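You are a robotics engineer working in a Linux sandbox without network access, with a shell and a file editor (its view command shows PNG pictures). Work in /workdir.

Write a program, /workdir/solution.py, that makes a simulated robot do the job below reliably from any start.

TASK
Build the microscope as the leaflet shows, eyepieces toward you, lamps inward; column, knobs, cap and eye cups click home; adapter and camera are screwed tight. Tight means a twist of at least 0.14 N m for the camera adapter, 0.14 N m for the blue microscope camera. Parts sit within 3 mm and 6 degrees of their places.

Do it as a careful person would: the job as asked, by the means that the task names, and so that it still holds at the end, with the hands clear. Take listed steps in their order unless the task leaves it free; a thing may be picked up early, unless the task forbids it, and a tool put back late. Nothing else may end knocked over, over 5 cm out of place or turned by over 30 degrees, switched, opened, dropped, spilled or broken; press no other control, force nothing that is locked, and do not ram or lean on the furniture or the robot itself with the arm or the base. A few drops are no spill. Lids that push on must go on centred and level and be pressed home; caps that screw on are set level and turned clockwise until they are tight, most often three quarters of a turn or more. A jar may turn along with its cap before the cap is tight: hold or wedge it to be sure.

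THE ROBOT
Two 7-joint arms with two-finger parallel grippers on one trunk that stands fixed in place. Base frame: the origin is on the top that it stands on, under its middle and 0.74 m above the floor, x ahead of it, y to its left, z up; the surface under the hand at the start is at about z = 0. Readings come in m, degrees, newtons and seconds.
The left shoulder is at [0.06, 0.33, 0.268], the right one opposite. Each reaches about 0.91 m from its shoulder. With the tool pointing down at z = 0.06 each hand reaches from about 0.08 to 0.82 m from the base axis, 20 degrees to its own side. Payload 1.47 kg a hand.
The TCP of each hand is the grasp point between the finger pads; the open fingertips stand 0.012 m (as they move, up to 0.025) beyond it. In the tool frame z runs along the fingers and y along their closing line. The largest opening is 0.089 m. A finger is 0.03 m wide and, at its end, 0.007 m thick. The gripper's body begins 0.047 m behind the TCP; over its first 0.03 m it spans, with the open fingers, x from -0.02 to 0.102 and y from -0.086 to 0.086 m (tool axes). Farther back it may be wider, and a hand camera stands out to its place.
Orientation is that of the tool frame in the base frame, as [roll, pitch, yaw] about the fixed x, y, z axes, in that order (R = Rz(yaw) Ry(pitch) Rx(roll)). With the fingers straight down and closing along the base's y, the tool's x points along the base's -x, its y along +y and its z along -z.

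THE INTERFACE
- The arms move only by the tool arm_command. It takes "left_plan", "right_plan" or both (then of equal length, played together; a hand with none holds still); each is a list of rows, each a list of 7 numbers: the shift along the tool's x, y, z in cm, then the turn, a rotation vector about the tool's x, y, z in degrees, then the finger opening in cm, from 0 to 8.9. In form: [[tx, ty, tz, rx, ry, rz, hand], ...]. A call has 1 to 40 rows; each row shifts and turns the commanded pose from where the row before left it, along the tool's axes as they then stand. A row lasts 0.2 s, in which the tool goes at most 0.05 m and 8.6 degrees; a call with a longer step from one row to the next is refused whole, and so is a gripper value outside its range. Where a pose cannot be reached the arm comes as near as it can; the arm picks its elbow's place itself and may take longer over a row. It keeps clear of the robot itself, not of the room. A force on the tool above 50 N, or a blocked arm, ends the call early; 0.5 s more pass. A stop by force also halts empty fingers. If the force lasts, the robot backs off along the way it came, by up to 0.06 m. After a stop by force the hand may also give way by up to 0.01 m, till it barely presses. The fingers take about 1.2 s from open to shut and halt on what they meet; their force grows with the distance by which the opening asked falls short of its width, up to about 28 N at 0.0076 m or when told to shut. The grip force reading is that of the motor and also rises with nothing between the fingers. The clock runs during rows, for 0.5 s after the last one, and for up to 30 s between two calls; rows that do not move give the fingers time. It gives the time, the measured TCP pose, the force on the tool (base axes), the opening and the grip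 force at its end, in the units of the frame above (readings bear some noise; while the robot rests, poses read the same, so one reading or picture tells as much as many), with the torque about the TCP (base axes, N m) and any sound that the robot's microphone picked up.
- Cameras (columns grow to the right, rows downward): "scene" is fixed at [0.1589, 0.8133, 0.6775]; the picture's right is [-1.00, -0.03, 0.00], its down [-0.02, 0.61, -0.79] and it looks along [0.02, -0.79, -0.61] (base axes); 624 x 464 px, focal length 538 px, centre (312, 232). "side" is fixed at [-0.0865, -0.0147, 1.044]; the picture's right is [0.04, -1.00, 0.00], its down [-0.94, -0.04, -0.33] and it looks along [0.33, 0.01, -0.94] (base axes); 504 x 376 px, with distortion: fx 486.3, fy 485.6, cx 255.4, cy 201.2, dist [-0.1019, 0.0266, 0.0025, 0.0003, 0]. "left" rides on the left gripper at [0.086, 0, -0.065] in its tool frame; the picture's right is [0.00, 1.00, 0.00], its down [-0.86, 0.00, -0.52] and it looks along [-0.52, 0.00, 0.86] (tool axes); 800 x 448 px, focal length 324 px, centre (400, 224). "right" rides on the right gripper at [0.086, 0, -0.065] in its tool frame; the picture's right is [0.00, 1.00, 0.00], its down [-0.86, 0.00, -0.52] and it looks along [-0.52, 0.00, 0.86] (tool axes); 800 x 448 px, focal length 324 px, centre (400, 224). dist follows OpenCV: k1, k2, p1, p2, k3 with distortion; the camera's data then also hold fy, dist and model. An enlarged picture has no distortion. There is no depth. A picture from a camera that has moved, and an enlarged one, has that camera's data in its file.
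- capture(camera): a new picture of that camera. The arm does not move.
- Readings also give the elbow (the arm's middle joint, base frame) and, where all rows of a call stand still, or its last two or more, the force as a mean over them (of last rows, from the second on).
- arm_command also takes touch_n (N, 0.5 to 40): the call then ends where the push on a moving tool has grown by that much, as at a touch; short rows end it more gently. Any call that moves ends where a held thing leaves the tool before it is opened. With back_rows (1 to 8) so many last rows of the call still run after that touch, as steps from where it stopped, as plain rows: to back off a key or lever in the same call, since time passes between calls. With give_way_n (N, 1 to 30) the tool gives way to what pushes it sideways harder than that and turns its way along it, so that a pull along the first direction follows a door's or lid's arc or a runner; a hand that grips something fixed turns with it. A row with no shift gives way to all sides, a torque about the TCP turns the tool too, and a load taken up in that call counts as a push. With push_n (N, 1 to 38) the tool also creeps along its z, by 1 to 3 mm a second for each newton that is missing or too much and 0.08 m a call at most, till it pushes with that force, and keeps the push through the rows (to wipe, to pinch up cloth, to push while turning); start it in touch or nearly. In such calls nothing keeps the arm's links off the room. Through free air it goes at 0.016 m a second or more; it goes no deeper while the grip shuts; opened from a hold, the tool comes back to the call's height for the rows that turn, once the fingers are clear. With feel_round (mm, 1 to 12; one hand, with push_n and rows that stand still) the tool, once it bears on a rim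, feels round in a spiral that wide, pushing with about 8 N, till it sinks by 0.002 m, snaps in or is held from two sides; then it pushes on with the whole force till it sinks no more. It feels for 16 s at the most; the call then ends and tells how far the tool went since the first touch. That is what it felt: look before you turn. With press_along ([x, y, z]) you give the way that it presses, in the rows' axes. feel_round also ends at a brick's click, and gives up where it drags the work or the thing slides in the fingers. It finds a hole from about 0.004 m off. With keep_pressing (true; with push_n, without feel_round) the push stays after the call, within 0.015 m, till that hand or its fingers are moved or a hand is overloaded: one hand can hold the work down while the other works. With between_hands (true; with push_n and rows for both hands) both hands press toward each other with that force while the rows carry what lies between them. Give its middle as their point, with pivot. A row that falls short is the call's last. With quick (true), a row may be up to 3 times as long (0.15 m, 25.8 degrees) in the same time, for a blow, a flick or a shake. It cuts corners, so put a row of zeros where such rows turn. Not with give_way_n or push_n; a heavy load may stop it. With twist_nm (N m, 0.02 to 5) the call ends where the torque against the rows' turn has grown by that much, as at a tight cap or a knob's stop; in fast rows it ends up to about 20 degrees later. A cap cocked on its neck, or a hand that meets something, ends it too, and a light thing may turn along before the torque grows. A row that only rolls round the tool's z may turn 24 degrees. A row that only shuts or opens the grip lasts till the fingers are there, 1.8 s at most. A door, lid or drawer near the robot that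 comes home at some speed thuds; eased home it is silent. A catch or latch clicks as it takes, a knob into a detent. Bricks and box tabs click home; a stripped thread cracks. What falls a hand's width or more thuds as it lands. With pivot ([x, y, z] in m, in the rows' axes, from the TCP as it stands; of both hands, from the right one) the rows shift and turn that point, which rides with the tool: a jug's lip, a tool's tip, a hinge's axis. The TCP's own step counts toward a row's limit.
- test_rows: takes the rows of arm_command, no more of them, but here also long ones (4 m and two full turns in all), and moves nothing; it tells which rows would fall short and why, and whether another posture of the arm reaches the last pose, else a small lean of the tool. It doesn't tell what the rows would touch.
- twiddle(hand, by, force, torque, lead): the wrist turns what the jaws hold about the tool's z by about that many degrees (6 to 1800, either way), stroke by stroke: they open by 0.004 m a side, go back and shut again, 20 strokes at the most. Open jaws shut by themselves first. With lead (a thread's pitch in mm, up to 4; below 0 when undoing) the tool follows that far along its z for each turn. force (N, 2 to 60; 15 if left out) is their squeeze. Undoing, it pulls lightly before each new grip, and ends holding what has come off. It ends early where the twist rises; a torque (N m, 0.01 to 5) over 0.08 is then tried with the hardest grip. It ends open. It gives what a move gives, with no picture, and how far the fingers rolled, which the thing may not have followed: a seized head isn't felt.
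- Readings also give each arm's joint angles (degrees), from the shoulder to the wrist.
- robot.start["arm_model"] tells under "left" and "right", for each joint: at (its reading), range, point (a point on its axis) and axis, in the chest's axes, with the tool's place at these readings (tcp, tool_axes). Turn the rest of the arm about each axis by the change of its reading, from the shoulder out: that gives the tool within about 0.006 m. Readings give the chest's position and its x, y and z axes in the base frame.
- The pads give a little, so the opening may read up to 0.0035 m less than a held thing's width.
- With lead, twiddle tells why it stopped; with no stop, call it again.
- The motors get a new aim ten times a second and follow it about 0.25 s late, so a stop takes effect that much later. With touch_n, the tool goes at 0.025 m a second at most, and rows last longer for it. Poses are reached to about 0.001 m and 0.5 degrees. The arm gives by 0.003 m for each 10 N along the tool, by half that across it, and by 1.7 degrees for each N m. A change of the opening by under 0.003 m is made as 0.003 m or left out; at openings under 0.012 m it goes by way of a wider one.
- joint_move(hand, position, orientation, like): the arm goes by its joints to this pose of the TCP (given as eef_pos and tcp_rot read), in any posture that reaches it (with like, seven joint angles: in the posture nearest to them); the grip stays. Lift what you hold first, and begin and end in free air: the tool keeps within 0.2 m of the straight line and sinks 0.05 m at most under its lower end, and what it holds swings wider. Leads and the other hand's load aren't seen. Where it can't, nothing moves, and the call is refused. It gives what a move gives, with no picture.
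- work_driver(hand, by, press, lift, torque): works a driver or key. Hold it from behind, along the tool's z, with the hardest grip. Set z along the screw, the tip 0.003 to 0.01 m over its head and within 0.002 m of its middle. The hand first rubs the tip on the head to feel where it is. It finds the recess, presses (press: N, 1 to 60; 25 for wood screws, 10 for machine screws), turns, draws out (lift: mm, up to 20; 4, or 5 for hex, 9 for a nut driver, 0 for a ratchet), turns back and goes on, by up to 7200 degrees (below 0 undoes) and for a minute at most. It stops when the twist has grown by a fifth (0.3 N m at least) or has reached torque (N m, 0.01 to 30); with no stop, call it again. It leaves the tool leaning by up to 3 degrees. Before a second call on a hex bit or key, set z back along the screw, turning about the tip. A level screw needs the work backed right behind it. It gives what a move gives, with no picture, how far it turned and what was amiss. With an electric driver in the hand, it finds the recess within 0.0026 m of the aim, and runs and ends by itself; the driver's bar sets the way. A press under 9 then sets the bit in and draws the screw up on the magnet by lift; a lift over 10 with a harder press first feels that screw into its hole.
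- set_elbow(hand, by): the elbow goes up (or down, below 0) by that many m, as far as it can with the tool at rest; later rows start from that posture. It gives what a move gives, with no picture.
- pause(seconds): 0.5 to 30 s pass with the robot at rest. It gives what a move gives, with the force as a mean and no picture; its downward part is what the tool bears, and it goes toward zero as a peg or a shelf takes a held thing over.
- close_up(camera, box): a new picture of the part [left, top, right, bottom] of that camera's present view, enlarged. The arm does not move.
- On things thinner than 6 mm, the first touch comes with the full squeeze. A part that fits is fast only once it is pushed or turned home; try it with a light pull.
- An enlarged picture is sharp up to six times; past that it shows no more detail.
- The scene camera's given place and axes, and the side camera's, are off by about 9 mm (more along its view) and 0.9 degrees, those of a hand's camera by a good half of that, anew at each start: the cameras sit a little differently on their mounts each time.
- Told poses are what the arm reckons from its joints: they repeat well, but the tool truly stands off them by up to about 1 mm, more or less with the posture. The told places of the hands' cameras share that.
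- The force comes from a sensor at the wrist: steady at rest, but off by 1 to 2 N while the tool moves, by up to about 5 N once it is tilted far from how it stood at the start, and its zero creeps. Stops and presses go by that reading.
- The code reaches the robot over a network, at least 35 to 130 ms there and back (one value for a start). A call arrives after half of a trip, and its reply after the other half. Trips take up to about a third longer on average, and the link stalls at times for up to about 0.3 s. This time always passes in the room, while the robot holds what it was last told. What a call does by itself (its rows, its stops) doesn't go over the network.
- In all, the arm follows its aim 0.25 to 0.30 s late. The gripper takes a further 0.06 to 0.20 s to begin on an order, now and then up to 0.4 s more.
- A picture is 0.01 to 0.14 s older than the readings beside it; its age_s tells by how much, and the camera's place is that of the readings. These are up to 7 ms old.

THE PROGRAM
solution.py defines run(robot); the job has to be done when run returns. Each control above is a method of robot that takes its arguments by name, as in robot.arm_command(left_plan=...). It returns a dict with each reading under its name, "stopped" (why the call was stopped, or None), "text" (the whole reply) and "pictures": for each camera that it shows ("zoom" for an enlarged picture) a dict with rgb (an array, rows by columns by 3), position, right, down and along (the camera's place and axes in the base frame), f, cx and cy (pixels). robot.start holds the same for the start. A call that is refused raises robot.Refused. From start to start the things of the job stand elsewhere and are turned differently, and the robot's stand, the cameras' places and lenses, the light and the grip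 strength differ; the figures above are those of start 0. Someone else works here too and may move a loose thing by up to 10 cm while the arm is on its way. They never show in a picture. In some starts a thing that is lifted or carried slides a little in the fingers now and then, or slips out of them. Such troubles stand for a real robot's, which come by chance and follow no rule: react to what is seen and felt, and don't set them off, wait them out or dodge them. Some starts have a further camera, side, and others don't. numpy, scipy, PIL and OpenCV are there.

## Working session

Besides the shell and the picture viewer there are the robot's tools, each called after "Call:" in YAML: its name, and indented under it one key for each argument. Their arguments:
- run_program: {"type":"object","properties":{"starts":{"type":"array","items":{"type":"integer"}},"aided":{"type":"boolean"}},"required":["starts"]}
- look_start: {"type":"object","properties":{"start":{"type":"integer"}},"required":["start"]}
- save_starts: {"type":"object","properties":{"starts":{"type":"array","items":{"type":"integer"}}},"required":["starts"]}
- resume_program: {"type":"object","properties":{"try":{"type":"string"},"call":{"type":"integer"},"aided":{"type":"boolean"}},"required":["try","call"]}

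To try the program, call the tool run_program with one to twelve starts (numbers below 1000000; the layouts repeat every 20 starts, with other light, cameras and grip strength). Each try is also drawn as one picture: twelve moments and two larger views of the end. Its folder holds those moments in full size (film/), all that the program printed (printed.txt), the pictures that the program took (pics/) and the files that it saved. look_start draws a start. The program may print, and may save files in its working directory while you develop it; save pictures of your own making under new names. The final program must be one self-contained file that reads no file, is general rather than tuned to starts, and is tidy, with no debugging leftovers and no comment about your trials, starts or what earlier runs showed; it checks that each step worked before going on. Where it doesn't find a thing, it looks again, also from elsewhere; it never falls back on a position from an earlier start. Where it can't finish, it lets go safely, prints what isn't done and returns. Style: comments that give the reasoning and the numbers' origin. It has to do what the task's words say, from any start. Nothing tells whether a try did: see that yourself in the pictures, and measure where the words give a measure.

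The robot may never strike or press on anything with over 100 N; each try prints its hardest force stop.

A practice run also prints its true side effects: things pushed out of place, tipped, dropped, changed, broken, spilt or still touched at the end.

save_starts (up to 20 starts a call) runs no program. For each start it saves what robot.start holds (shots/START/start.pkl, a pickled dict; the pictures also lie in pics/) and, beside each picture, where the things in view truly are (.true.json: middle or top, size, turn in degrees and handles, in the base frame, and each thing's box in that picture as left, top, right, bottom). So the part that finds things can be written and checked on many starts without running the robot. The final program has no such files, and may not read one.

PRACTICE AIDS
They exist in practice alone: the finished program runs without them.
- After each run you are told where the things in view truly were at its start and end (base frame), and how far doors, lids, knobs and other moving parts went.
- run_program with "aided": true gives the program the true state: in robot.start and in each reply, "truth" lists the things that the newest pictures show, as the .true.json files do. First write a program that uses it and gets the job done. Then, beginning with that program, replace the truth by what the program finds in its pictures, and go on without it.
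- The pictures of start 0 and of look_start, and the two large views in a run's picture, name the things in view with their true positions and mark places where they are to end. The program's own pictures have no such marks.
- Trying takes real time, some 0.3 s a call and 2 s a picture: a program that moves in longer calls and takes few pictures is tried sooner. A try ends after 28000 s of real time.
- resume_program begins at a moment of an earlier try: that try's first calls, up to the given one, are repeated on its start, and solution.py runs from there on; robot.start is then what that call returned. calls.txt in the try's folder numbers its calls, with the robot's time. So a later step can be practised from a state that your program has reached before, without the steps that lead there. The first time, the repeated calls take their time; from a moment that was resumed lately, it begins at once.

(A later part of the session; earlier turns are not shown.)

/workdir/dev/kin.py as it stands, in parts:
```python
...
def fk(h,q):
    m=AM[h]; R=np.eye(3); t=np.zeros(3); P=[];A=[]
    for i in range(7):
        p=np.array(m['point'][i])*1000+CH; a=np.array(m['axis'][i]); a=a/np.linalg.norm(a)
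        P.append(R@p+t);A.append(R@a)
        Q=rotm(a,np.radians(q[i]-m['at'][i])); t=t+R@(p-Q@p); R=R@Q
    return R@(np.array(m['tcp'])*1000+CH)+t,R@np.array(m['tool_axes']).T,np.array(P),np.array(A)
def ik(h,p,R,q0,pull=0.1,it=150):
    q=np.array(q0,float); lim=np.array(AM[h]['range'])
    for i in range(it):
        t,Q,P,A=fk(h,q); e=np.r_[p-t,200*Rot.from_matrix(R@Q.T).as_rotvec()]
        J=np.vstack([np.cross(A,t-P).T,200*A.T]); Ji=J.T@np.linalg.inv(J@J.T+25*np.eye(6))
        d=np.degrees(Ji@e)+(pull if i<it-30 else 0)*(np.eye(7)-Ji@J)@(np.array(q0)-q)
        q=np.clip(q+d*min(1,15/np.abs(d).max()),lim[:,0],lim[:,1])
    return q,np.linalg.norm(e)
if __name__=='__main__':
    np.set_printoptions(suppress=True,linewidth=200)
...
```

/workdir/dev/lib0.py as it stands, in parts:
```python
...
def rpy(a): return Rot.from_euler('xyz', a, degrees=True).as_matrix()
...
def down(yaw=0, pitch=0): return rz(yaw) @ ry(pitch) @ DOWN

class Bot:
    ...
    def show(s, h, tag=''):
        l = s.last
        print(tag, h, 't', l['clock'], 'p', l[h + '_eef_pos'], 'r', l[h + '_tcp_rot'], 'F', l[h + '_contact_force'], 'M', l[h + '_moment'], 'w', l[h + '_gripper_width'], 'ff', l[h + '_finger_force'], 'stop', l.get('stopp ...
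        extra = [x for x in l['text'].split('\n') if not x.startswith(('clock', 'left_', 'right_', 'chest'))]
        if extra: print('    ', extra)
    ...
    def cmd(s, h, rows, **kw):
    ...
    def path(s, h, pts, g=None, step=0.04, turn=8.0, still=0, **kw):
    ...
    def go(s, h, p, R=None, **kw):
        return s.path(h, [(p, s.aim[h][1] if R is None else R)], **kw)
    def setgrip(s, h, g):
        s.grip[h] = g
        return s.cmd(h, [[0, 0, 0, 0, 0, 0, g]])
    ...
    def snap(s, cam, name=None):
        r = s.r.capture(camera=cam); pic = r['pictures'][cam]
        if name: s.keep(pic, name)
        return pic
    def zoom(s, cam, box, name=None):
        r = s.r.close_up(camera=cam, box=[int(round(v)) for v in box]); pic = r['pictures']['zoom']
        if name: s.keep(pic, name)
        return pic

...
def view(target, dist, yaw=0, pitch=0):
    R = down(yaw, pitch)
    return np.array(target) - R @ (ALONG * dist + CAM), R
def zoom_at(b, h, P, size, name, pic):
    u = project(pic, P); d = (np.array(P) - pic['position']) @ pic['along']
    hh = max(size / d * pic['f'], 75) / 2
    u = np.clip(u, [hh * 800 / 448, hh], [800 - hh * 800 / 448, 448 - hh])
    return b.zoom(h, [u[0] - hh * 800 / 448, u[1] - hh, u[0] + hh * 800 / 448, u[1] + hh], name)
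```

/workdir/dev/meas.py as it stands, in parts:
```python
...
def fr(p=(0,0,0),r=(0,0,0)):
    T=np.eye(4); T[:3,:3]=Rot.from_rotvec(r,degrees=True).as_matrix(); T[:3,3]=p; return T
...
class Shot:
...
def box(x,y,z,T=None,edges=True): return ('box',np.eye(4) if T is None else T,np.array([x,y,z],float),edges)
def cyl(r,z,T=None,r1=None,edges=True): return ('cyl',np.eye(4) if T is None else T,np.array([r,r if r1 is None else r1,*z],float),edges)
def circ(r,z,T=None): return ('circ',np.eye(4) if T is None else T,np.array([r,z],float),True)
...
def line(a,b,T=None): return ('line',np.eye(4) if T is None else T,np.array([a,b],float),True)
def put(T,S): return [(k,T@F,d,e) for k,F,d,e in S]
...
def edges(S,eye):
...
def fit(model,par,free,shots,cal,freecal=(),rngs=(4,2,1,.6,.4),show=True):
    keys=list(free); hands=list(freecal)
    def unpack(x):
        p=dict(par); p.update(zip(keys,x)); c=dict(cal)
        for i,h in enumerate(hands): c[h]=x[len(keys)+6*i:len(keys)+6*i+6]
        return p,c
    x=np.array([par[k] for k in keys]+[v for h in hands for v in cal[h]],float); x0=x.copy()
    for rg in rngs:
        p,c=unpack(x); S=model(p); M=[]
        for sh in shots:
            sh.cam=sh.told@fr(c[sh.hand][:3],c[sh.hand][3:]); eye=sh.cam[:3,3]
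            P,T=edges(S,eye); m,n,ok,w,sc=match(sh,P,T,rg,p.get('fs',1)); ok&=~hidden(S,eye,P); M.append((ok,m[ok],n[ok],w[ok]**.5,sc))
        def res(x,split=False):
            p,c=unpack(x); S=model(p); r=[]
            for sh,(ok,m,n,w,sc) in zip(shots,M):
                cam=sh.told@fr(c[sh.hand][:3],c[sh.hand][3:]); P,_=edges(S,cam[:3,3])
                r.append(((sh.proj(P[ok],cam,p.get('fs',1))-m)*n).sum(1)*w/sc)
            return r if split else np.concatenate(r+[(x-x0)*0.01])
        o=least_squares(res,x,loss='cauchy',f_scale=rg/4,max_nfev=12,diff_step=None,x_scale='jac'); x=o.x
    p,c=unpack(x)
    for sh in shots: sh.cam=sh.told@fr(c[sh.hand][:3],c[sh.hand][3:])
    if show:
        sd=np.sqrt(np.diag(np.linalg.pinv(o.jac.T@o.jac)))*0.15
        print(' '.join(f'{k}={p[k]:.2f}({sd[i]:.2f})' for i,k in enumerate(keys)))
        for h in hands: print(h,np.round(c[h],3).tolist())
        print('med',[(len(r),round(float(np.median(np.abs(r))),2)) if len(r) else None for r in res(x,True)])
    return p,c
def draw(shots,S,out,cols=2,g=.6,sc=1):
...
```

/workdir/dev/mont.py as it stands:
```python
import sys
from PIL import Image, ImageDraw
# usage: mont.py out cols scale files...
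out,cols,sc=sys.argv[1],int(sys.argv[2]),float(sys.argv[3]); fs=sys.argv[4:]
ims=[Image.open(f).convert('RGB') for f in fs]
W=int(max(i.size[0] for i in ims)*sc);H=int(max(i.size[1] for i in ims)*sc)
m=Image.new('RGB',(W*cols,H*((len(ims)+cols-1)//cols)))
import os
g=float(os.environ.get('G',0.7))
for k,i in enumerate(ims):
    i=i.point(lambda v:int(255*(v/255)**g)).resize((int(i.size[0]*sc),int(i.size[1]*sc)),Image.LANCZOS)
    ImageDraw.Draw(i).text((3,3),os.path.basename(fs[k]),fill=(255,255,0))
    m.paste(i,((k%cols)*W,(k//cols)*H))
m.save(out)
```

```bash
cd /workdir/dev; cat > k2.py <<'E'
from kin import *
np.set_printoptions(suppress=True,linewidth=200)
rng=np.random.default_rng(0)
for h,n,p in [('left','clip1',(215,335,35)),('left','plate',(198,280,27)),('right','cup',(198,-294,30))]:
    lim=np.array(AM[h]['range']); out=[]
    for i in range(60):
        q,e=ik(h,np.array(p),down(180),rng.uniform(lim[:,0],lim[:,1])*.8,pull=0,it=80)
        if e<.5: P=fk(h,q)[2]; out.append((q.round(0),P[3].round(0),P[5].round(0)))
    out.sort(key=lambda o:-o[1][2])
    print(h,n)
    for o in out[::3]: print('  ',*o)
E
python3 k2.py
```

```text
left clip1
   [  80.  -24.  -64.  167.  136.  -31. -122.] [ 90. 433. 545.] [255. 270. 282.]
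   [101. -95. -86. 175.  93. -95. -84.] [168. 607. 247.] [206. 260. 282.]
left plate
   [  68.   -8.  -42.  164.  166.  -22. -141.] [ 93. 343. 564.] [257. 232. 274.]
   [ 99.  76. -96. 177. -97. -77. 102.] [ 69.  42. 342.] [214. 354. 274.]
right cup
   [ -28.   -9.   36.  165. -166.  -23.  175.] [  72. -301.  564.] [ 274. -301.  277.]
   [101. -31. -64. 172. 126. -35. -91.] [ 131. -451.  530.] [ 200. -218.  277.]
   [ -86.  -73.   81.  177. -100.  -74.   97.] [ 91. -49. 360.] [ 207. -369.  277.]
```

```bash
cd /workdir; cat >> dev/lib0.py <<'E'

def jm(b, h, p, R, like):
    try:
        b.last = b.r.joint_move(hand=h, position=[float(v) for v in p], orientation=[float(v) for v in Rot.from_matrix(R).as_euler('xyz', degrees=True)], like=like)
        b.aim[h] = (np.array(p, float), R); b.show(h, 'jm')
    except b.r.Refused as e: print('refused', e)
def spin(b, h, a):
    n = int(np.ceil(abs(a) / 20)); b.cmd(h, [[0, 0, 0, 0, 0, -a / n, b.grip[h]]] * n + [[0, 0, 0, 0, 0, 0, b.grip[h]]] * 2)
def brief(b, h, tag=''):
    l = b.last; print(tag, l['clock'], l[h + '_eef_pos'], l[h + '_tcp_rot'], 'q', [round(v) for v in l[h + '_joint angles']], 'F', l[h + '_contact_force'], 'w', l[h + '_gripper_width'], l['stopped'])
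E
cat > dev/e1.py <<'E'
def run(robot):
    b = Bot(robot)
    def pics(h,n,zs):
        brief(b,h,n); pic=b.snap(h,n)
        for i,(P,size) in enumerate(zs): zoom_at(b,h,P,size,f'{n}_{i}',pic)
    def shot(h,n,t,d,yaw,pitch,zs=()):
        p,R=view(t,d,yaw,pitch); b.path(h,[(p,R)],still=2); pics(h,n,zs)
    B=[([0.373,0.09,0.04],0.08),([0.26,0.09,0.02],0.1)]
    def calib(h,c):
        for i in range(4):
            if i: spin(b,h,90)
            pics(h,f'{c}c{i}',B)
        spin(b,h,-90)
        for w in (8.9,5,2,0):
            b.setgrip(h,w); b.path(h,[],still=2); brief(b,h,'w')
            if w>6: b.zoom(h,[100,290,380,448],f'{c}f{w}a'); b.zoom(h,[420,290,700,448],f'{c}f{w}b')
            else: b.zoom(h,[220,246,580,448],f'{c}f{w}')
        b.setgrip(h,8.9)
        shot(h,c+'c4',[0.29,0.09,0.02],0.25,180,31,B)
        shot(h,c+'c5',[0.29,0.09,0.02],0.25,180,-25,B)
    b.go('left',[0.31,0.09,0.2],down(10))
    calib('left','L')
    Rr=[([0.379,-0.178,0.06],0.13),([0.272,-0.19,0.045],0.11),([0.2,-0.18,0.03],0.07),([0.22,-0.07,0.02],0.07),([0.35,-0.07,0.025],0.08),([0.33,-0.27,0.02],0.08),([0.24,-0.28,0.012],0.06)]
    b.go('left',[0.31,0.09,0.2],down(180)); spin(b,'left',90)
    shot('left','Ls0',[0.29,-0.16,0.03],0.3,270,-30,Rr)
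    b.go('left',[0.31,0.09,0.25],down(270)); spin(b,'left',-180)
    L=[([0.37,0.314,0.03],0.07),([0.29,0.314,0.03],0.07),([0.21,0.36,0.02],0.05),([0.37,0.402,0.1],0.2),([0.31,0.23,0.02],0.07)]
    shot('left','Ls1',[0.29,0.31,0.03],0.3,90,-25,L)
    b.go('left',[0.33,0.15,0.25],down(90)); spin(b,'left',90)
    jm(b,'left',[0.26,0.24,0.15],down(180),[60,-8,-30,150,166,-40,-141])
    for p in ([0.2,0.28,0.1],[0.215,0.335,0.07],[0.215,0.39,0.07],[0.24,0.3,0.12],[0.26,0.09,0.12]):
        b.go('left',p); brief(b,'left','flip'); b.snap('scene',f'fl{p[1]}')
    jm(b,'left',[0.4,0.3,0.3],down(180),[0,-20,0,120,0,75,0])
    jm(b,'right',[0.35,-0.1,0.22],down(10),[30,-20,0,130,0,70,-150+360-40])
    jm(b,'right',[0.31,0.09,0.2],down(-10),[59,0,0,120,0,60,-110])
    for i in range(4):
        if i: spin(b,'right',-80)
        pics('right',f'Rc{i}',B)
    spin(b,'right',70)
    h,c='right','R'
    for w in (8.9,5,2,0):
        b.setgrip(h,w); b.path(h,[],still=2); brief(b,h,'w')
        if w>6: b.zoom(h,[100,290,380,448],f'{c}f{w}a'); b.zoom(h,[420,290,700,448],f'{c}f{w}b')
        else: b.zoom(h,[220,246,580,448],f'{c}f{w}')
    b.setgrip(h,8.9)
    shot(h,c+'c4',[0.29,0.09,0.02],0.25,180,31,B)
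    shot(h,c+'c5',[0.29,0.09,0.02],0.25,180,-15,B)
    b.go(h,[0.33,-0.17,0.22],down(180)); pics(h,'Rs0',Rr)
    b.go(h,[0.35,-0.25,0.22],down(180)); spin(b,h,-90)
    shot(h,'Rs1',[0.33,-0.17,0.03],0.3,90,-25,Rr)
E
cat dev/lib0.py dev/e1.py > solution.py
```

```text
(no output)
```

Call:
run_program:
  starts: [0]

```text
start 0: the program ran to its end; ended at 133 s after 133 calls; force stops 0; side effects: none; picture: runs/006_start0/film.png
truly, at the start (base frame, m): stage plate middle [0.199, 0.269, 0.009], turned -99.0 degrees; stage clip middle [0.203, 0.335, 0.019], turned -90.0 degrees; stage clip middle [0.203, 0.39, 0.019], turned -90.0 degrees; spot lamp middle [0.272, -0.158, 0.045], turned -90.0 degrees; spot lamp middle [0.272, -0.224, 0.045], turned -90.0 degrees; height spacer middle [0.272, 0.239, 0.025], turned -91.0 degrees; focus arm middle [0.34, 0.314, 0.026], turned -90.0 degrees; objective lens middle [0.381, -0.056, 0.03], turned -87.0 degrees; microscope head middle [0.379, -0.178, 0.056], turned -90.0 degrees; eyepiece middle [0.198, -0.148, 0.03], turned -90.0 degrees; eyepiece middle [0.198, -0.214, 0.03], turned -90.0 degrees; microscope column middle [0.37, 0.402, 0.093], turned -90.0 degrees; focus knob middle [0.19, -0.075, 0.021], turned 0.0 degrees; focus knob middle [0.256, -0.065, 0.021], turned 0.0 degrees; column cap middle [0.348, 0.223, 0.011], turned -83.0 degrees; rubber eye cup middle [0.209, -0.273, 0.013], turned -88.0 degrees
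truly, at the end (base frame, m): stage plate middle [0.199, 0.269, 0.009], turned -99.0 degrees; stage clip middle [0.203, 0.335, 0.019], turned -90.0 degrees; stage clip middle [0.203, 0.39, 0.019], turned -90.0 degrees; spot lamp middle [0.272, -0.158, 0.045], turned -90.0 degrees; spot lamp middle [0.272, -0.224, 0.045], turned -90.0 degrees; height spacer middle [0.272, 0.239, 0.025], turned -91.0 degrees; focus arm middle [0.34, 0.314, 0.026], turned -90.0 degrees; objective lens middle [0.381, -0.056, 0.03], turned -87.0 degrees; microscope head middle [0.379, -0.178, 0.056], turned -90.0 degrees; eyepiece middle [0.198, -0.148, 0.03], turned -90.0 degrees; eyepiece middle [0.198, -0.214, 0.03], turned -90.0 degrees; microscope column middle [0.37, 0.402, 0.093], turned -90.0 degrees; focus knob middle [0.19, -0.075, 0.021], turned 0.0 degrees; focus knob middle [0.256, -0.065, 0.021], turned 0.0 degrees; column cap middle [0.348, 0.223, 0.011], turned -83.0 degrees; rubber eye cup middle [0.209, -0.273, 0.013], turned -88.0 degrees
 0.3, 10.0] q [58, 6, 1, 115, 0, 60, 49] F [0.1, -0.2, -0.2] w 0.0889 None
Rc3 94.1 [0.3098, 0.0897, 0.2] [-179.9, 0.0, -70.0] q [59, 5, 0, 116, 0, 59, 129] F [0.1, -0.1, -0.1] w 0.0889 None
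w 99.2 [0.3098, 0.0896, 0.1999] [-179.9, 0.0, 0.0] q [56, 5, 4, 116, 0, 59, 60] F [0.1, -0.3, -0.1] w 0.0889 None
w 102.6 [0.3098, 0.0896, 0.1999] [-179.9, 0.0, 0.0] q [56, 5, 4, 116, 0, 59, 60] F [-0.1, -0.2, -0.2] w 0.05 None
w 105.3 [0.3098, 0.0896, 0.1999] [-179.9, 0.0, 0.0] q [56, 5, 4, 116, 0, 59, 60] F [-0.1, -0.2, -0.2] w 0.0199 None
w 108.2 [0.3098, 0.0896, 0.1998] [-179.9, 0.0, 0.0] q [56, 5, 4, 116, 0, 59, 60] F [0.0, -0.2, -0.1] w 0.0 None
Rc4 112.6 [0.2505, 0.0899, 0.1698] [-179.9, -31.0, -0.2] q [64, -1, 13, 132, -42, 49, 105] F [-0.2, -0.1, 1.1] w 0.0889 None
Rc5 116.2 [0.3699, 0.0901, 0.1523] [-179.9, 15.0, -0.2] q [45, 22, 5, 101, 10, 68, 45] F [-0.1, -0.3, -0.9] w 0.0889 None
short/stop [ 0.33 -0.17  0.22]
 right t 120.4 p [0.3343, -0.1456, 0.2125] r [-179.8, 1.3, 0.3] F [0.1, -0.3, -0.4] M [0.04, 0.02, 0.0] w 0.0889 ff 0.0 stop stopped in row 7 (right hand): the arm was blocked (forearm on something outside); the commanded pose is now the measured one q [32.5, -25.7, 0.8, 144.0, 1.4, 62.7, 32.3]
     ["right joints allow a turn about the tool's z of: [190.0, -270.0]", 'the right forearm leant on something, up to 51 N', 'hardest press of base, trunk or arm so far: 51 N', 'stops so far: 1', 'stopped in row 7 (right hand): the arm was blocked (forearm on something outside); the commanded pose is now the measured one']
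Rs0 120.4 [0.3343, -0.1456, 0.2125] [-179.8, 1.3, 0.3] q [32, -26, 1, 144, 1, 63, 32] F [0.1, -0.3, -0.4] w 0.0889 stopped in row 7 (right hand): the arm was blocked (forearm on something outside); the commanded pose is now the measured one
short/stop [ 0.35 -0.25  0.22]
 right t 125.8 p [0.3392, -0.1798, 0.2136] r [-179.8, 1.2, 0.2] F [0.0, -0.2, -0.4] M [0.02, 0.0, 0.0] w 0.0889 ff 0.0 stop stopped in row 3 (right hand): the arm was blocked; the commanded pose is now the measured one q [25.1, -28.7, 2.4, 146.0, 2.1, 63.7, 26.0]
     ["right joints allow a turn about the tool's z of: [190.0, -270.0]", 'the right forearm leant on something, up to 35 N', 'hardest press of base, trunk or arm so far: 51 N', 'stops so far: 2', 'stopped in row 3 (right hand): the arm was blocked; the commanded pose is now the measured one']
Rs1 129.8 [0.33, -0.314, 0.1741] [-179.9, 25.1, -89.8] q [1, -34, -16, 158, 18, 62, 69] F [-0.7, -0.8, 0.4] w 0.0889 None
```

```bash
cd /workdir; d=runs/006_start0; head -34 $d/printed.txt | cut -c1-220; python3 dev/mont.py pics/m1.png 3 0.85 $d/fl0.28.png $d/fl0.335.png $d/fl0.09.png $d/film/09* $d/film/10* $d/film/11*
```

```text
Lc0 1.7 [0.3095, 0.0896, 0.1999] [-179.7, 0.3, -169.9] q [32, -23, 11, 144, 5, 58, -130] F [0.2, 0.2, -0.2] w 0.0889 None
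Lc1 4.9 [0.3099, 0.0897, 0.1998] [-180.0, -0.1, -79.9] q [18, -24, 24, 144, 11, 59, -46] F [-0.1, -0.4, -0.1] w 0.0889 None
Lc2 8.1 [0.3098, 0.0896, 0.2] [179.9, 0.1, 9.9] q [0, -29, 40, 143, 21, 62, 36] F [0.1, -0.1, 0.1] w 0.0889 None
Lc3 11.4 [0.3098, 0.0901, 0.2] [179.9, 0.0, 100.0] q [-19, -41, 55, 142, 35, 69, 114] F [0.3, -0.2, -0.1] w 0.0889 None
w 16.5 [0.3098, 0.09, 0.2003] [179.8, 0.1, 10.3] q [0, -30, 40, 143, 21, 62, 36] F [0.1, 0.0, 0.0] w 0.0889 None
w 20.1 [0.3098, 0.09, 0.2003] [179.8, 0.1, 9.8] q [0, -30, 40, 143, 21, 62, 36] F [0.1, 0.0, 0.0] w 0.05 None
w 23.2 [0.3098, 0.09, 0.2003] [179.8, 0.1, 9.8] q [0, -30, 40, 143, 21, 62, 36] F [0.0, -0.2, 0.0] w 0.0199 None
w 26.0 [0.3098, 0.09, 0.2003] [179.8, 0.1, 9.8] q [0, -30, 40, 143, 21, 62, 36] F [0.2, 0.1, 0.1] w 0.0 None
Lc4 30.5 [0.25, 0.0901, 0.17] [179.8, -31.1, 0.2] q [20, -59, 56, 167, 27, 42, 46] F [0.3, -0.2, 0.2] w 0.0889 None
Lc5 34.4 [0.3917, 0.0899, 0.1365] [-179.9, 25.0, 0.0] q [-8, 15, 40, 117, 3, 72, 31] F [0.0, -0.1, 0.1] w 0.0889 None
Ls0 40.9 [0.2902, -0.0045, 0.1615] [179.9, 29.9, 89.8] q [-10, -33, 57, 151, 72, 49, 86] F [0.0, 0.0, -0.2] w 0.0889 None
Ls1 50.1 [0.2899, 0.1664, 0.1739] [179.8, 24.9, -90.0] q [15, -21, 31, 144, -7, 72, -44] F [0.2, -0.1, 0.5] w 0.0889 None
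jm left t 60.0 p [0.2596, 0.2394, 0.1499] r [180.0, -0.1, 0.1] F [0.3, -0.1, -0.1] M [0.02, 0.06, 0.0] w 0.0889 ff 0.0 stop None q [61.2, -15.4, -30.8, 144.4, 169.7, -49.2, -141.7]
flip 61.3 [0.1995, 0.2797, 0.0998] [179.9, -0.1, 0.2] q [57, -25, -27, 162, 164, -41, -135] F [-0.1, -0.1, 0.2] w 0.0889 None
flip 63.5 [0.2158, 0.3342, 0.0699] [180.0, 0.0, 0.2] q [56, -22, -44, 163, 154, -36, -144] F [0.0, -0.1, 0.0] w 0.0889 None
flip 65.1 [0.2155, 0.3896, 0.0701] [179.7, -0.1, 0.2] q [52, -28, -56, 163, 143, -40, -150] F [0.4, -0.4, -0.1] w 0.0889 None
flip 67.5 [0.24, 0.3004, 0.1202] [179.9, 0.0, 0.2] q [64, -25, -42, 155, 158, -46, -139] F [-0.1, 0.1, 0.2] w 0.0889 None
flip 70.2 [0.2598, 0.0903, 0.1201] [180.0, 0.1, 0.3] q [168, -18, -107, 128, 156, -48, -104] F [0.4, 0.0, -0.1] w 0.0889 None
jm left t 75.4 p [0.4002, 0.2999, 0.2995] r [179.9, 0.0, -0.2] F [0.3, -0.1, -0.3] M [0.02, 0.04, 0.0] w 0.0889 ff 0.2 stop None q [2.0, -26.9, 2.4, 130.7, 1.2, 76.2, 3.6]
jm right t 77.6 p [0.3497, -0.0998, 0.2202] r [-179.9, 0.1, -170.2] F [0.0, -0.2, -0.1] M [0.02, 0.0, 0.0] w 0.0889 ff 0.1 stop None q [-42.1, -54.2, 62.7, 133.3, 46.6, 82.3, 168.8]
jm right t 83.9 p [0.3097, 0.0902, 0.2002] r [-179.8, -0.1, 170.1] F [0.0, -0.1, -0.1] M [0.0, 0.0, 0.0] w 0.0889 ff 0.0 stop None q [55.0, 5.4, 4.4, 115.2, -0.4, 59.7, -110.5]
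Rc0 83.9 [0.3097, 0.0902, 0.2002] [-179.8, -0.1, 170.1] q [55, 5, 4, 115, 0, 60, -110] F [0.0, -0.1, -0.1] w 0.0889 None
Rc1 87.0 [0.3102, 0.0907, 0.2003] [180.0, 0.1, 90.0] q [56, 5, 3, 115, 0, 60, -30] F [0.0, -0.1, -0.3] w 0.0889 None
Rc2 90.9 [0.3103, 0.0904, 0.2] [179.8, 0.3, 10.0] q [58, 6, 1, 115, 0, 60, 49] F [0.1, -0.2, -0.2] w 0.0889 None
Rc3 94.1 [0.3098, 0.0897, 0.2] [-179.9, 0.0, -70.0] q [59, 5, 0, 116, 0, 59, 129] F [0.1, -0.1, -0.1] w 0.0889 None
w 99.2 [0.3098, 0.0896, 0.1999] [-179.9, 0.0, 0.0] q [56, 5, 4, 116, 0, 59, 60] F [0.1, -0.3, -0.1] w 0.0889 None
w 102.6 [0.3098, 0.0896, 0.1999] [-179.9, 0.0, 0.0] q [56, 5, 4, 116, 0, 59, 60] F [-0.1, -0.2, -0.2] w 0.05 None
w 105.3 [0.3098, 0.0896, 0.1999] [-179.9, 0.0, 0.0] q [56, 5, 4, 116, 0, 59, 60] F [-0.1, -0.2, -0.2] w 0.0199 None
w 108.2 [0.3098, 0.0896, 0.1998] [-179.9, 0.0, 0.0] q [56, 5, 4, 116, 0, 59, 60] F [0.0, -0.2, -0.1] w 0.0 None
Rc4 112.6 [0.2505, 0.0899, 0.1698] [-179.9, -31.0, -0.2] q [64, -1, 13, 132, -42, 49, 105] F [-0.2, -0.1, 1.1] w 0.0889 None
Rc5 116.2 [0.3699, 0.0901, 0.1523] [-179.9, 15.0, -0.2] q [45, 22, 5, 101, 10, 68, 45] F [-0.1, -0.3, -0.9] w 0.0889 None
short/stop [ 0.33 -0.17  0.22]
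 right t 120.4 p [0.3343, -0.1456, 0.2125] r [-179.8, 1.3, 0.3] F [0.1, -0.3, -0.4] M [0.04, 0.02, 0.0] w 0.0889 ff 0.0 stop stopped in row 7 (right hand): the arm was blocked (forearm on something outside); the commande
     ["right joints allow a turn about the tool's z of: [190.0, -270.0]", 'the right forearm leant on something, up to 51 N', 'hardest press of base, trunk or arm so far: 51 N', 'stops so far: 1', 'stopped in row 7 (righ
```

View /workdir/pics/m1.png

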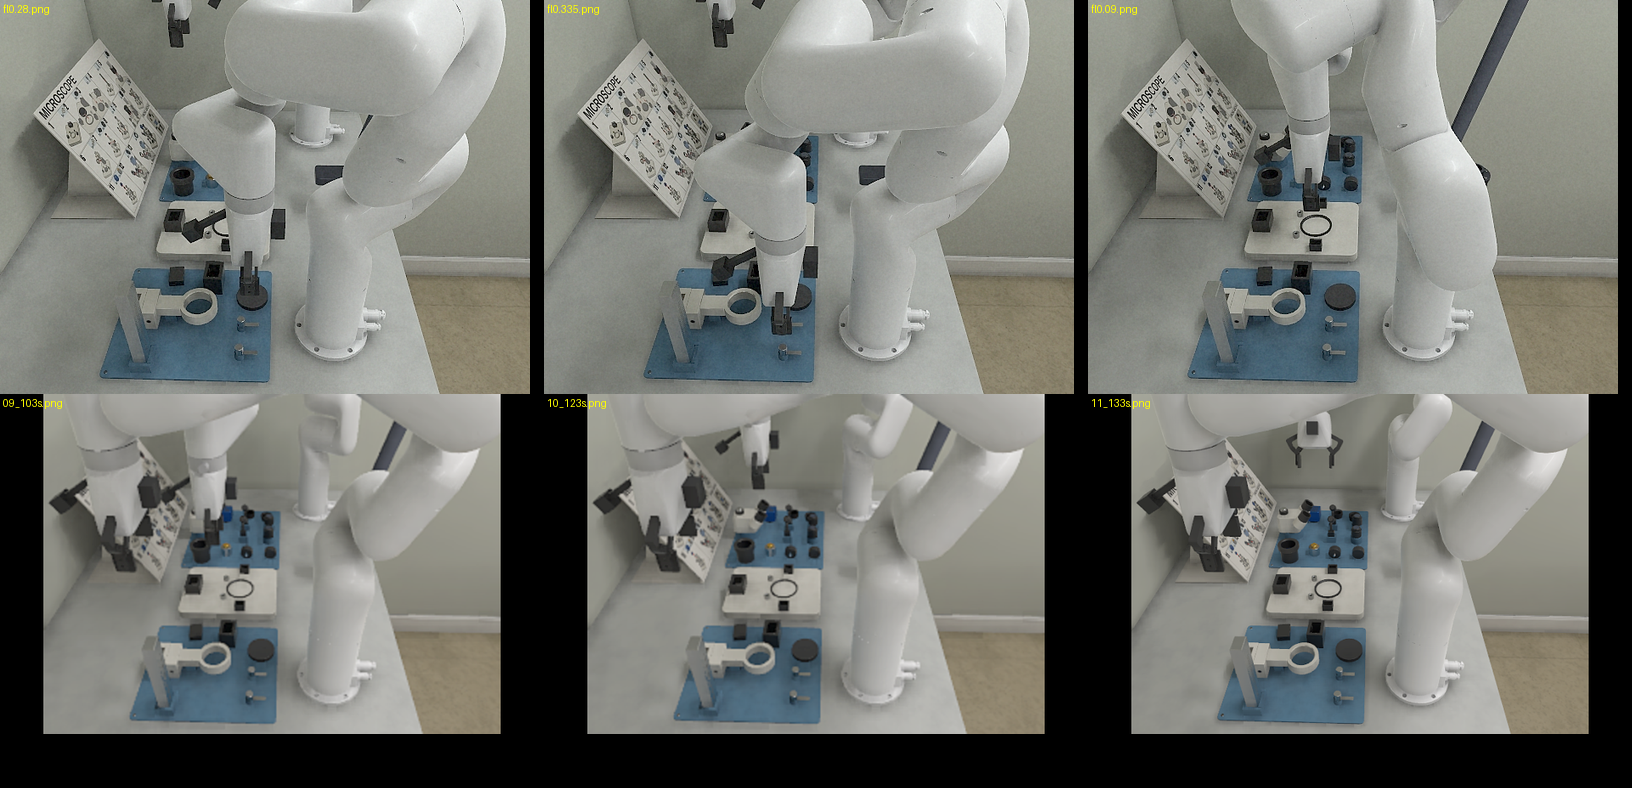

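```bash
cd /workdir/dev; cat > m3.py <<'E'
from meas import *
d='../runs/006_start0/'
def load(pat,h): return {os.path.basename(f)[:-4]:Shot(f[:-4],h) for f in sorted(glob.glob(d+pat+'.png'))}
def base(p):
    z=p['z']; B=[box((-90,140),(-85,85),(-z,0),edges=False),
      box((p['sx']-p['sa'],p['sx']+p['sa']),(-p['sb'],p['sb']),(0,p['sh'])),
      circ(p['ro'],p['rh']),circ(p['ro'],0),circ(p['ri'],0),circ(p['ri'],2.8),cyl(29,(-5,0),edges=False)]
    for s in(1,-1):
        B+=[box((p['lx']-p['la'],p['lx']+p['la']),(s*p['ly']-p['lb'],s*p['ly']+p['lb']),(0,p['lh'])),cyl(7,(0,10),fr((38,s*34,0)))]
    return put(fr((p['X'],p['Y'],z),(p['rx'],p['ry'],p['yaw'])),B)
par=dict(X=260,Y=90,z=24,yaw=0,rx=0,ry=0,sx=113,sa=18.3,sb=23.3,sh=26,ro=34,rh=4,ri=29.3,lx=-6,la=12.25,ly=68,lb=9.25,lh=18)
if __name__=='__main__':
  cal={'left':np.array([-1.184, -1.497, 7.592, 0.324, 0.04, -0.197]),'right':np.zeros(6)}
  for c,h in(('L','left'),('R','right')):
    S=load(c+'c*',h)
    p,cal=fit(base,par,['X','Y','z','yaw'],[s for k,s in S.items() if '_' not in k],cal,[h],rngs=(10,6,4,2))
    p,cal=fit(base,p,['X','Y','z','yaw','rx','ry'],list(S.values()),cal,[h],rngs=(2,1,.5))
    for i in range(6):
        print(i,end=' ');fit(base,p,['X','Y','z','yaw'],[s for k,s in S.items() if k[2]==str(i)],cal,rngs=(1,.5))
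E
time python3 m3.py | grep -v med; d=../runs/006_start0; python3 mont.py ../pics/m1.png 2 1 $d/Lf8.9a.png $d/Lf8.9b.png $d/Lf5.png $d/Lf2.png $d/Lf0.png $d/Rf0.png
```

```text
X=260.08(0.01) Y=89.49(0.02) z=24.30(0.02) yaw=0.02(0.02)
left [-0.592, -1.348, 7.94, 0.354, -0.063, 0.063]
X=260.07(0.01) Y=89.56(0.02) z=24.39(0.02) yaw=-0.06(0.02) rx=-0.11(0.01) ry=-0.02(0.01)
left [-0.505, -1.047, 8.069, 0.427, -0.095, 0.136]
0 X=260.04(0.01) Y=89.64(0.01) z=24.41(0.03) yaw=-0.07(0.01)
1 X=260.23(0.01) Y=89.50(0.01) z=24.21(0.03) yaw=-0.07(0.01)
2 X=259.96(0.01) Y=89.59(0.01) z=24.20(0.03) yaw=-0.07(0.01)
3 X=260.10(0.01) Y=89.53(0.01) z=24.50(0.04) yaw=-0.02(0.01)
4 X=260.07(0.01) Y=89.54(0.01) z=24.22(0.04) yaw=-0.05(0.01)
5 X=260.21(0.02) Y=89.52(0.01) z=24.51(0.02) yaw=-0.03(0.01)
X=261.03(0.01) Y=89.45(0.03) z=25.18(0.02) yaw=0.33(0.03)
right [4.374, -3.869, 5.062, 0.178, -0.13, -0.587]
X=260.99(0.01) Y=89.14(0.03) z=25.35(0.03) yaw=0.71(0.03) rx=-0.05(0.02) ry=0.16(0.02)
right [3.532, -4.068, 5.202, 0.139, 0.132, -0.934]
0 X=260.92(0.01) Y=89.13(0.01) z=25.47(0.03) yaw=0.73(0.01)
1 X=261.03(0.01) Y=89.07(0.02) z=25.35(0.04) yaw=0.71(0.01)
2 X=260.98(0.02) Y=89.16(0.01) z=25.15(0.04) yaw=0.74(0.01)
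3 X=260.95(0.01) Y=89.20(0.02) z=25.22(0.04) yaw=0.70(0.01)
4 X=261.01(0.01) Y=88.09(0.01) z=24.99(0.04) yaw=0.55(0.01)
5 X=261.21(0.03) Y=89.25(0.01) z=25.72(0.03) yaw=0.68(0.01)
real	0m23.417s
user	0m29.273s
sys	0m0.450s
```

View /workdir/pics/m1.png

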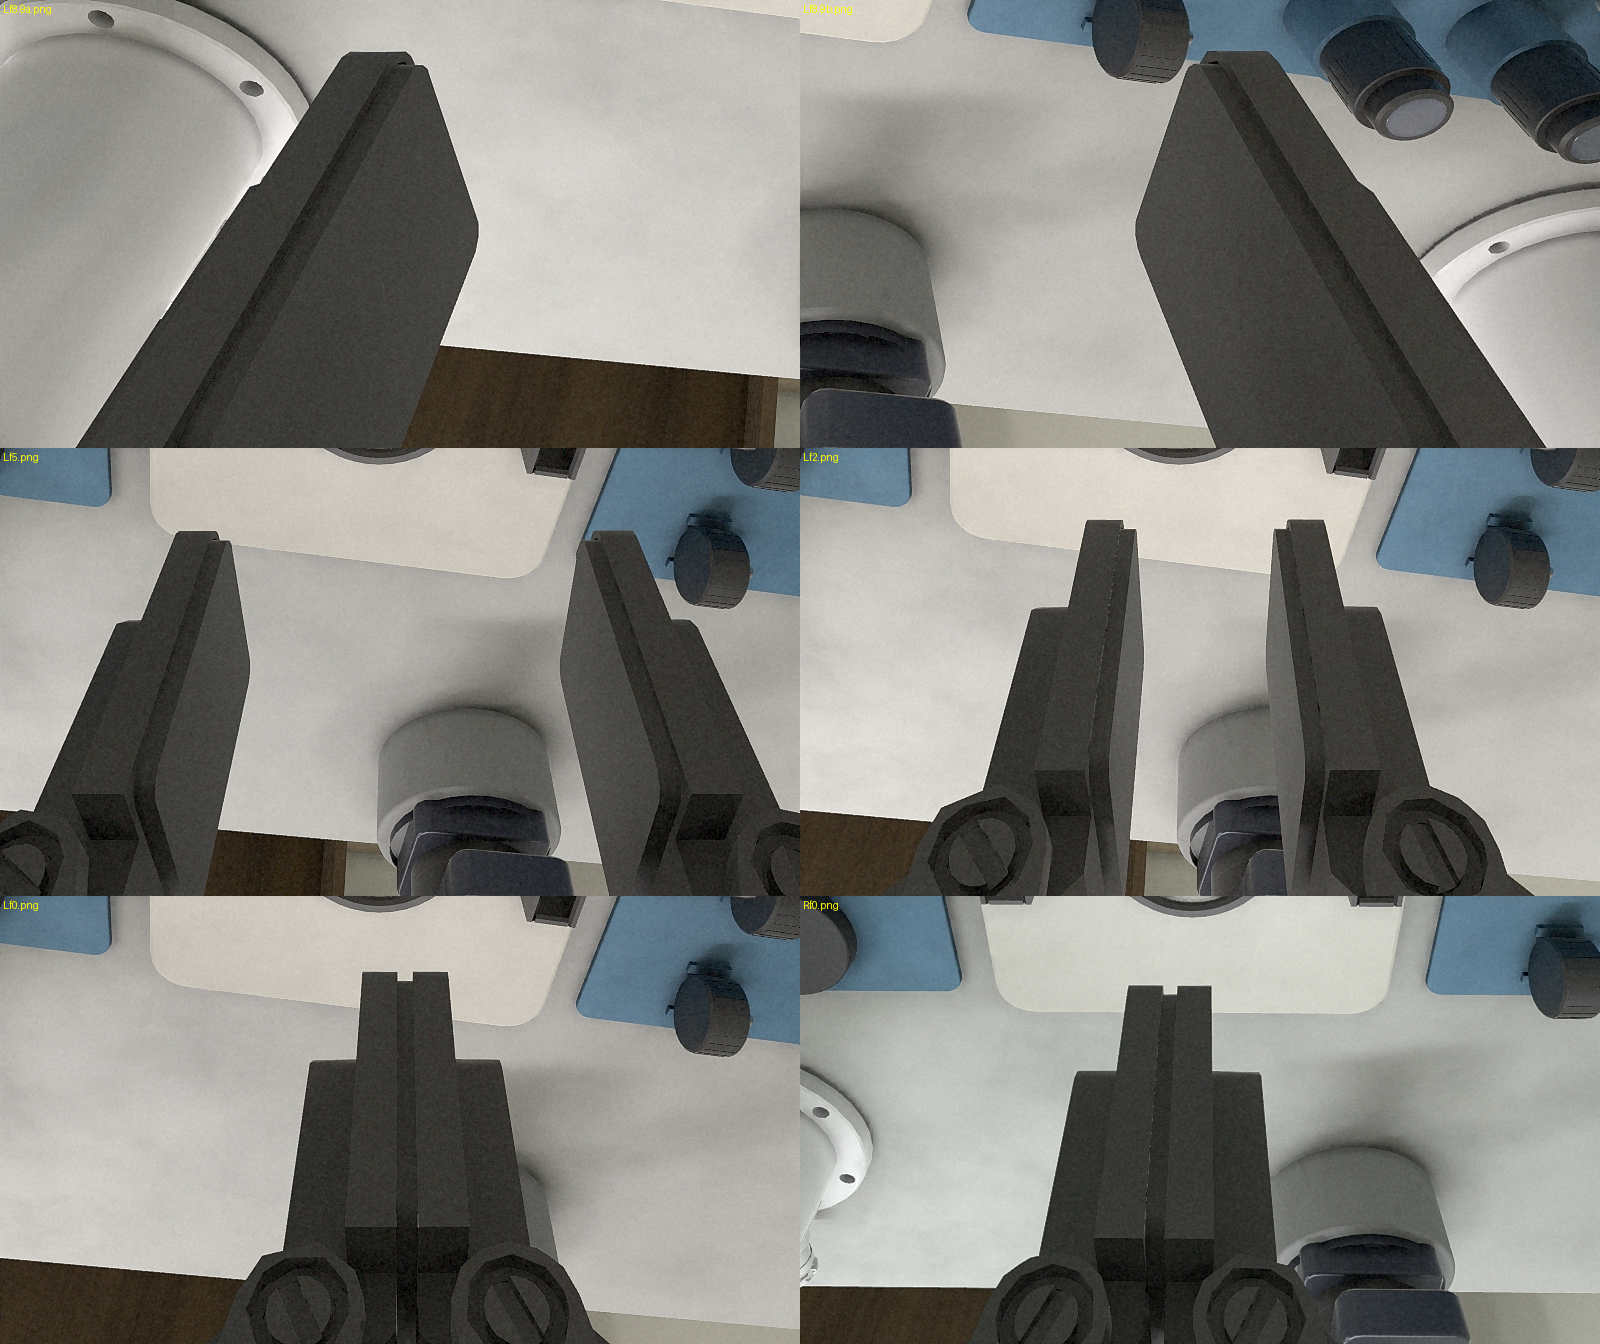

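```bash
cd /workdir/dev; cat > t.py <<'E'
import pickle,numpy as np
from lib0 import rpy
np.set_printoptions(suppress=True,linewidth=200)
for h in('left','right'):
    A=[]
    for s in range(20):
        d=pickle.load(open(f'../shots/{s}/start.pkl','rb')); p=d['pictures'][h]; R=rpy(d[h+'_tcp_rot'])
        A.append(np.r_[R.T@(p['position']-d[h+'_eef_pos'])*1000,R.T@p['along'],R.T@p['right']])
    A=np.array(A); print(h,A.mean(0).round(4),A.std(0).round(4)); print(A[:6].round(4))
E
python3 t.py
```

```text
left [ 86.1901   0.0469 -64.5402  -0.5174  -0.0001   0.8557   0.0002   1.       0.0002] [0.2854 0.237  0.4036 0.0006 0.0011 0.0003 0.0009 0.     0.0011]
[[ 86.2      0.     -64.5     -0.5174  -0.0018   0.8557   0.0001   1.       0.0022]
 [ 86.      -0.     -64.5     -0.5172  -0.0001   0.8559  -0.0001   1.      -0.    ]
 [ 85.4     -0.1    -62.9     -0.5172   0.0014   0.8558   0.0027   1.       0.    ]
 [ 86.0871   0.313  -64.7499  -0.5183  -0.0004   0.8553  -0.0002   1.       0.0003]
 [ 86.6      0.1    -64.8     -0.5167  -0.0018   0.8562   0.0004   1.       0.0024]
 [ 86.2138  -0.0995 -64.6496  -0.517   -0.0008   0.8559  -0.0009   1.       0.0003]]
right [ 86.245    0.1055 -65.365   -0.5173   0.       0.8558   0.       1.      -0.    ] [0.514  0.4536 0.1484 0.0008 0.0011 0.0005 0.0009 0.     0.0012]
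[[ 85.6      0.7286 -65.4979  -0.517   -0.0017   0.8561  -0.0003   1.       0.0019]
 [ 85.5993   0.3351 -65.5007  -0.5169   0.0006   0.8561   0.0002   1.      -0.0006]
 [ 86.9     -0.5    -65.      -0.5178   0.0006   0.8556   0.0017   1.       0.0004]
 [ 86.       0.6    -65.3     -0.5188   0.0012   0.8549   0.0004   1.      -0.0011]
 [ 86.9     -0.4    -65.4     -0.5168  -0.0015   0.8561   0.0006   1.       0.0022]
 [ 86.      -0.4    -65.1     -0.517   -0.0002   0.856   -0.0008   1.      -0.0002]]
```

```bash
cd /workdir/dev; cat >> meas.py <<'E'
_a=np.arctan2(.5174,.8557)
MOUNT=np.eye(4); MOUNT[:3,:3]=np.array([[0,1,0],[-np.cos(_a),0,-np.sin(_a)],[-np.sin(_a),0,np.cos(_a)]]).T; MOUNT[:3,3]=(86.2,0,-65)
def tool(sh): return sh.told@np.linalg.inv(MOUNT)
E
cat > t.py <<'E'
from m3 import *
np.set_printoptions(suppress=True,linewidth=200)
for c,h in(('L','left'),('R','right')):
    for k,s in load(c+'[cf]*',h).items():
        if k.endswith('_1'): continue
        T=tool(s); print(k,T[:3,3].round(2),Rot.from_matrix(T[:3,:3]).as_euler('xyz',degrees=True).round(2))
E
python3 t.py
```

```text
Lc0 [309.65  89.65 199.39] [-179.65    0.19 -169.91]
Lc0_0 [309.94  89.77 199.58] [-179.65    0.18 -169.89]
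Lc1 [310.43  89.52 199.18] [179.99  -0.22 -79.91]
Lc1_0 [310.47  89.53 199.08] [179.99  -0.22 -79.93]
Lc2 [310.13  89.64 199.52] [179.81   0.08   9.91]
Lc2_0 [310.12  89.67 199.43] [179.82   0.09   9.89]
Lc3 [309.98  90.03 199.61] [179.97   0.07  99.97]
Lc3_0 [310.02  90.02 199.61] [179.98   0.07  99.94]
Lc4 [250.68  90.08 169.71] [179.65 -31.11   0.32]
Lc4_0 [250.65  89.98 169.73] [179.65 -31.09   0.31]
Lc5 [392.01  89.75 136.09] [180.    24.98  -0.03]
Lc5_0 [391.91  89.75 136.08] [180.    24.98  -0.03]
Lf0 [310.44  89.77 199.82] [179.76   0.14   9.77]
Lf2 [310.44  89.77 199.81] [179.76   0.14   9.77]
Lf5 [310.44  89.77 199.82] [179.76   0.14   9.77]
Lf8.9a [310.29  89.84 199.88] [179.75   0.12  10.26]
Lf8.9b [310.29  89.84 199.88] [179.75   0.12  10.26]
Rc0 [310.22  90.43 200.92] [-179.67   -0.19  170.02]
Rc0_0 [310.32  90.39 201.03] [-179.69   -0.18  169.98]
Rc1 [310.81  91.07 200.9 ] [-179.93    0.2    89.99]
Rc1_0 [310.84  90.98 200.89] [-179.93    0.19   90.01]
Rc2 [311.16  90.8  200.33] [179.71   0.28  10.04]
Rc2_0 [311.17  90.8  200.42] [179.72   0.28  10.04]
Rc3 [310.35  89.91 200.38] [-179.98   -0.08  -69.98]
Rc3_0 [310.31  89.9  200.38] [-179.98   -0.08  -69.96]
Rc4 [251.53  90.09 170.41] [179.98 -30.96  -0.16]
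Rc4_0 [251.5   90.19 170.43] [179.98 -30.95  -0.16]
Rc5 [370.55  90.55 152.75] [179.99  14.95  -0.2 ]
Rc5_0 [370.46  90.54 152.8 ] [179.98  14.93  -0.2 ]
Rf0 [310.54  90.08 200.58] [-179.98    0.05   -0.04]
Rf2 [310.54  90.07 200.58] [-179.99    0.05   -0.04]
Rf5 [310.54  90.07 200.58] [-179.99    0.05   -0.04]
Rf8.9a [310.54  90.07 200.58] [-179.99    0.05   -0.04]
Rf8.9b [310.54  90.07 200.58] [-179.99    0.05   -0.04]
```

```bash
cd /workdir/dev; python3 - <<'E'
s=open('meas.py').read()
s=s.replace("p,c=unpack(x); S=model(p); M=[]","p,c=unpack(x); per=model.__code__.co_argcount>1; S=None if per else model(p); M=[]")
s=s.replace("eye=sh.cam[:3,3]\n            P,T=edges","eye=sh.cam[:3,3]\n            if per: S=model(p,sh)\n            P,T=edges")
s=s.replace("p,c=unpack(x); S=model(p); r=[]","p,c=unpack(x); S=None if per else model(p); r=[]")
s=s.replace("P,_=edges(S,cam[:3,3])\n","P,_=edges(model(p,sh) if per else S,cam[:3,3])\n")
s=s.replace("""    for sh in shots:
        im=(255""","""    S0=S
    for sh in shots:
        S=S0(sh) if callable(S0) else S0
        im=(255""")
open('meas.py','w').write(s)
E
cat > m4.py <<'E'
from m3 import *
def fingers(p,sh):
    w=sh.w; o=[]; dz=np.sqrt(55**2-(35.465-(88.9-w)/2)**2)-42.04; tip=p['tip']+dz
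    for s in(1,-1):
        y=lambda v:s*(w/2+v+p['dw']*(w-45)/45)
        o+=[line((p['fx'],y(p['yo']),tip-3),(p['fx'],y(p['yo']),tip-16)),line((p['fx']-.6,y(2),tip-.6),(p['fx']-.6,y(6),tip-.6))]
        if w>15: o+=[line((-12,y(p['yi']),tip-p['pz']),(12,y(p['yi']),tip-p['pz'])),line((-p['px'],y(p['yi']),tip-5),(-p['px'],y(p['yi']),tip-32))]
    return put(tool(sh),o)
def both(p,sh):
    if hasattr(sh,'w'): return fingers(p,sh)
    q=dict(p); q.update({k:p[k+sh.hand[0]] for k in('X','Y','z','yaw')}); return base(q)
par.update(tip=12,fx=16,yo=7,yi=0,pz=1,px=15,dw=0,Xl=260,Yl=89.5,zl=24.3,yawl=0,Xr=261,Yr=89.4,zr=25.2,yawr=0)
cal={'left':np.array([-0.505, -1.047, 8.069, 0.427, -0.095, 0.136]),'right':np.array([4.374, -3.869, 5.062, 0.178, -0.13, -0.587])}
F={**load('Lf*','left'),**load('Rf*','right')}
for k,s in F.items(): s.w={'8':88.9,'5':50,'2':19.9,'0':0}[k[2]]
fp=['tip','fx','yo','yi','pz','px','dw']
if __name__=='__main__':
    par,_=fit(fingers,par,['tip','yo','pz','yi'],list(F.values())[:5],cal,rngs=(2,1.5,1,.5))
    S={**load('Lc?_?','left'),**load('Rc?_?','right')}
    par,cal=fit(both,par,fp+[k+h for k in('X','Y','z','yaw') for h in 'lr'],list(F.values())+list(S.values()),cal,['left','right'],rngs=(1.5,1,.5,.3))
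    draw([F[k] for k in('Lf8.9a','Rf8.9b','Lf5','Rf2')],lambda sh:fingers(par,sh),'../pics/m1.png')
E
time python3 m4.py
```

```text
tip=9.83(0.03) yo=6.84(0.02) pz=-0.31(0.06) yi=0.03(0.02)
med [(24, 0.1), (94, 0.02), (96, 0.03), (44, 0.07), (44, 0.01)]
tip=10.41(0.31) fx=15.54(0.28) yo=7.06(0.12) yi=0.08(0.09) pz=0.05(0.12) px=15.22(0.41) dw=0.04(0.10) Xl=260.08(0.01) Xr=260.99(0.01) Yl=89.51(0.02) Yr=89.20(0.04) zl=24.41(0.02) zr=25.13(0.04) yawl=0.00(0.02) yawr=0.66(0.04)
left [-0.593, -1.087, 8.146, 0.419, -0.067, 0.079]
right [3.72, -4.287, 5.489, 0.113, 0.082, -0.902]
med [(24, 0.08), (94, 0.02), (96, 0.03), (44, 0.02), (44, 0.01), (24, 0.02), (96, 0.17), (95, 0.14), (25, 0.12), (31, 0.11), (85, 0.03), (500, 0.05), (137, 0.16), (308, 0.13), (87, 0.22), (565, 0.06), (96, 0.05), (321, 0.04), (84, 0.05), (529, 0.04), (308, 0.04), (580, 0.06), (98, 0.05), (475, 0.04), (130, 0.05), (322, 0.06), (80, 0.12), (542, 0.05), (140, 0.05), (310, 0.05), (37, 0.06), (307, 0.18), (84, 0.08), (525, 0.13)]
real	0m52.916s
user	0m56.379s
sys	0m0.424s
```

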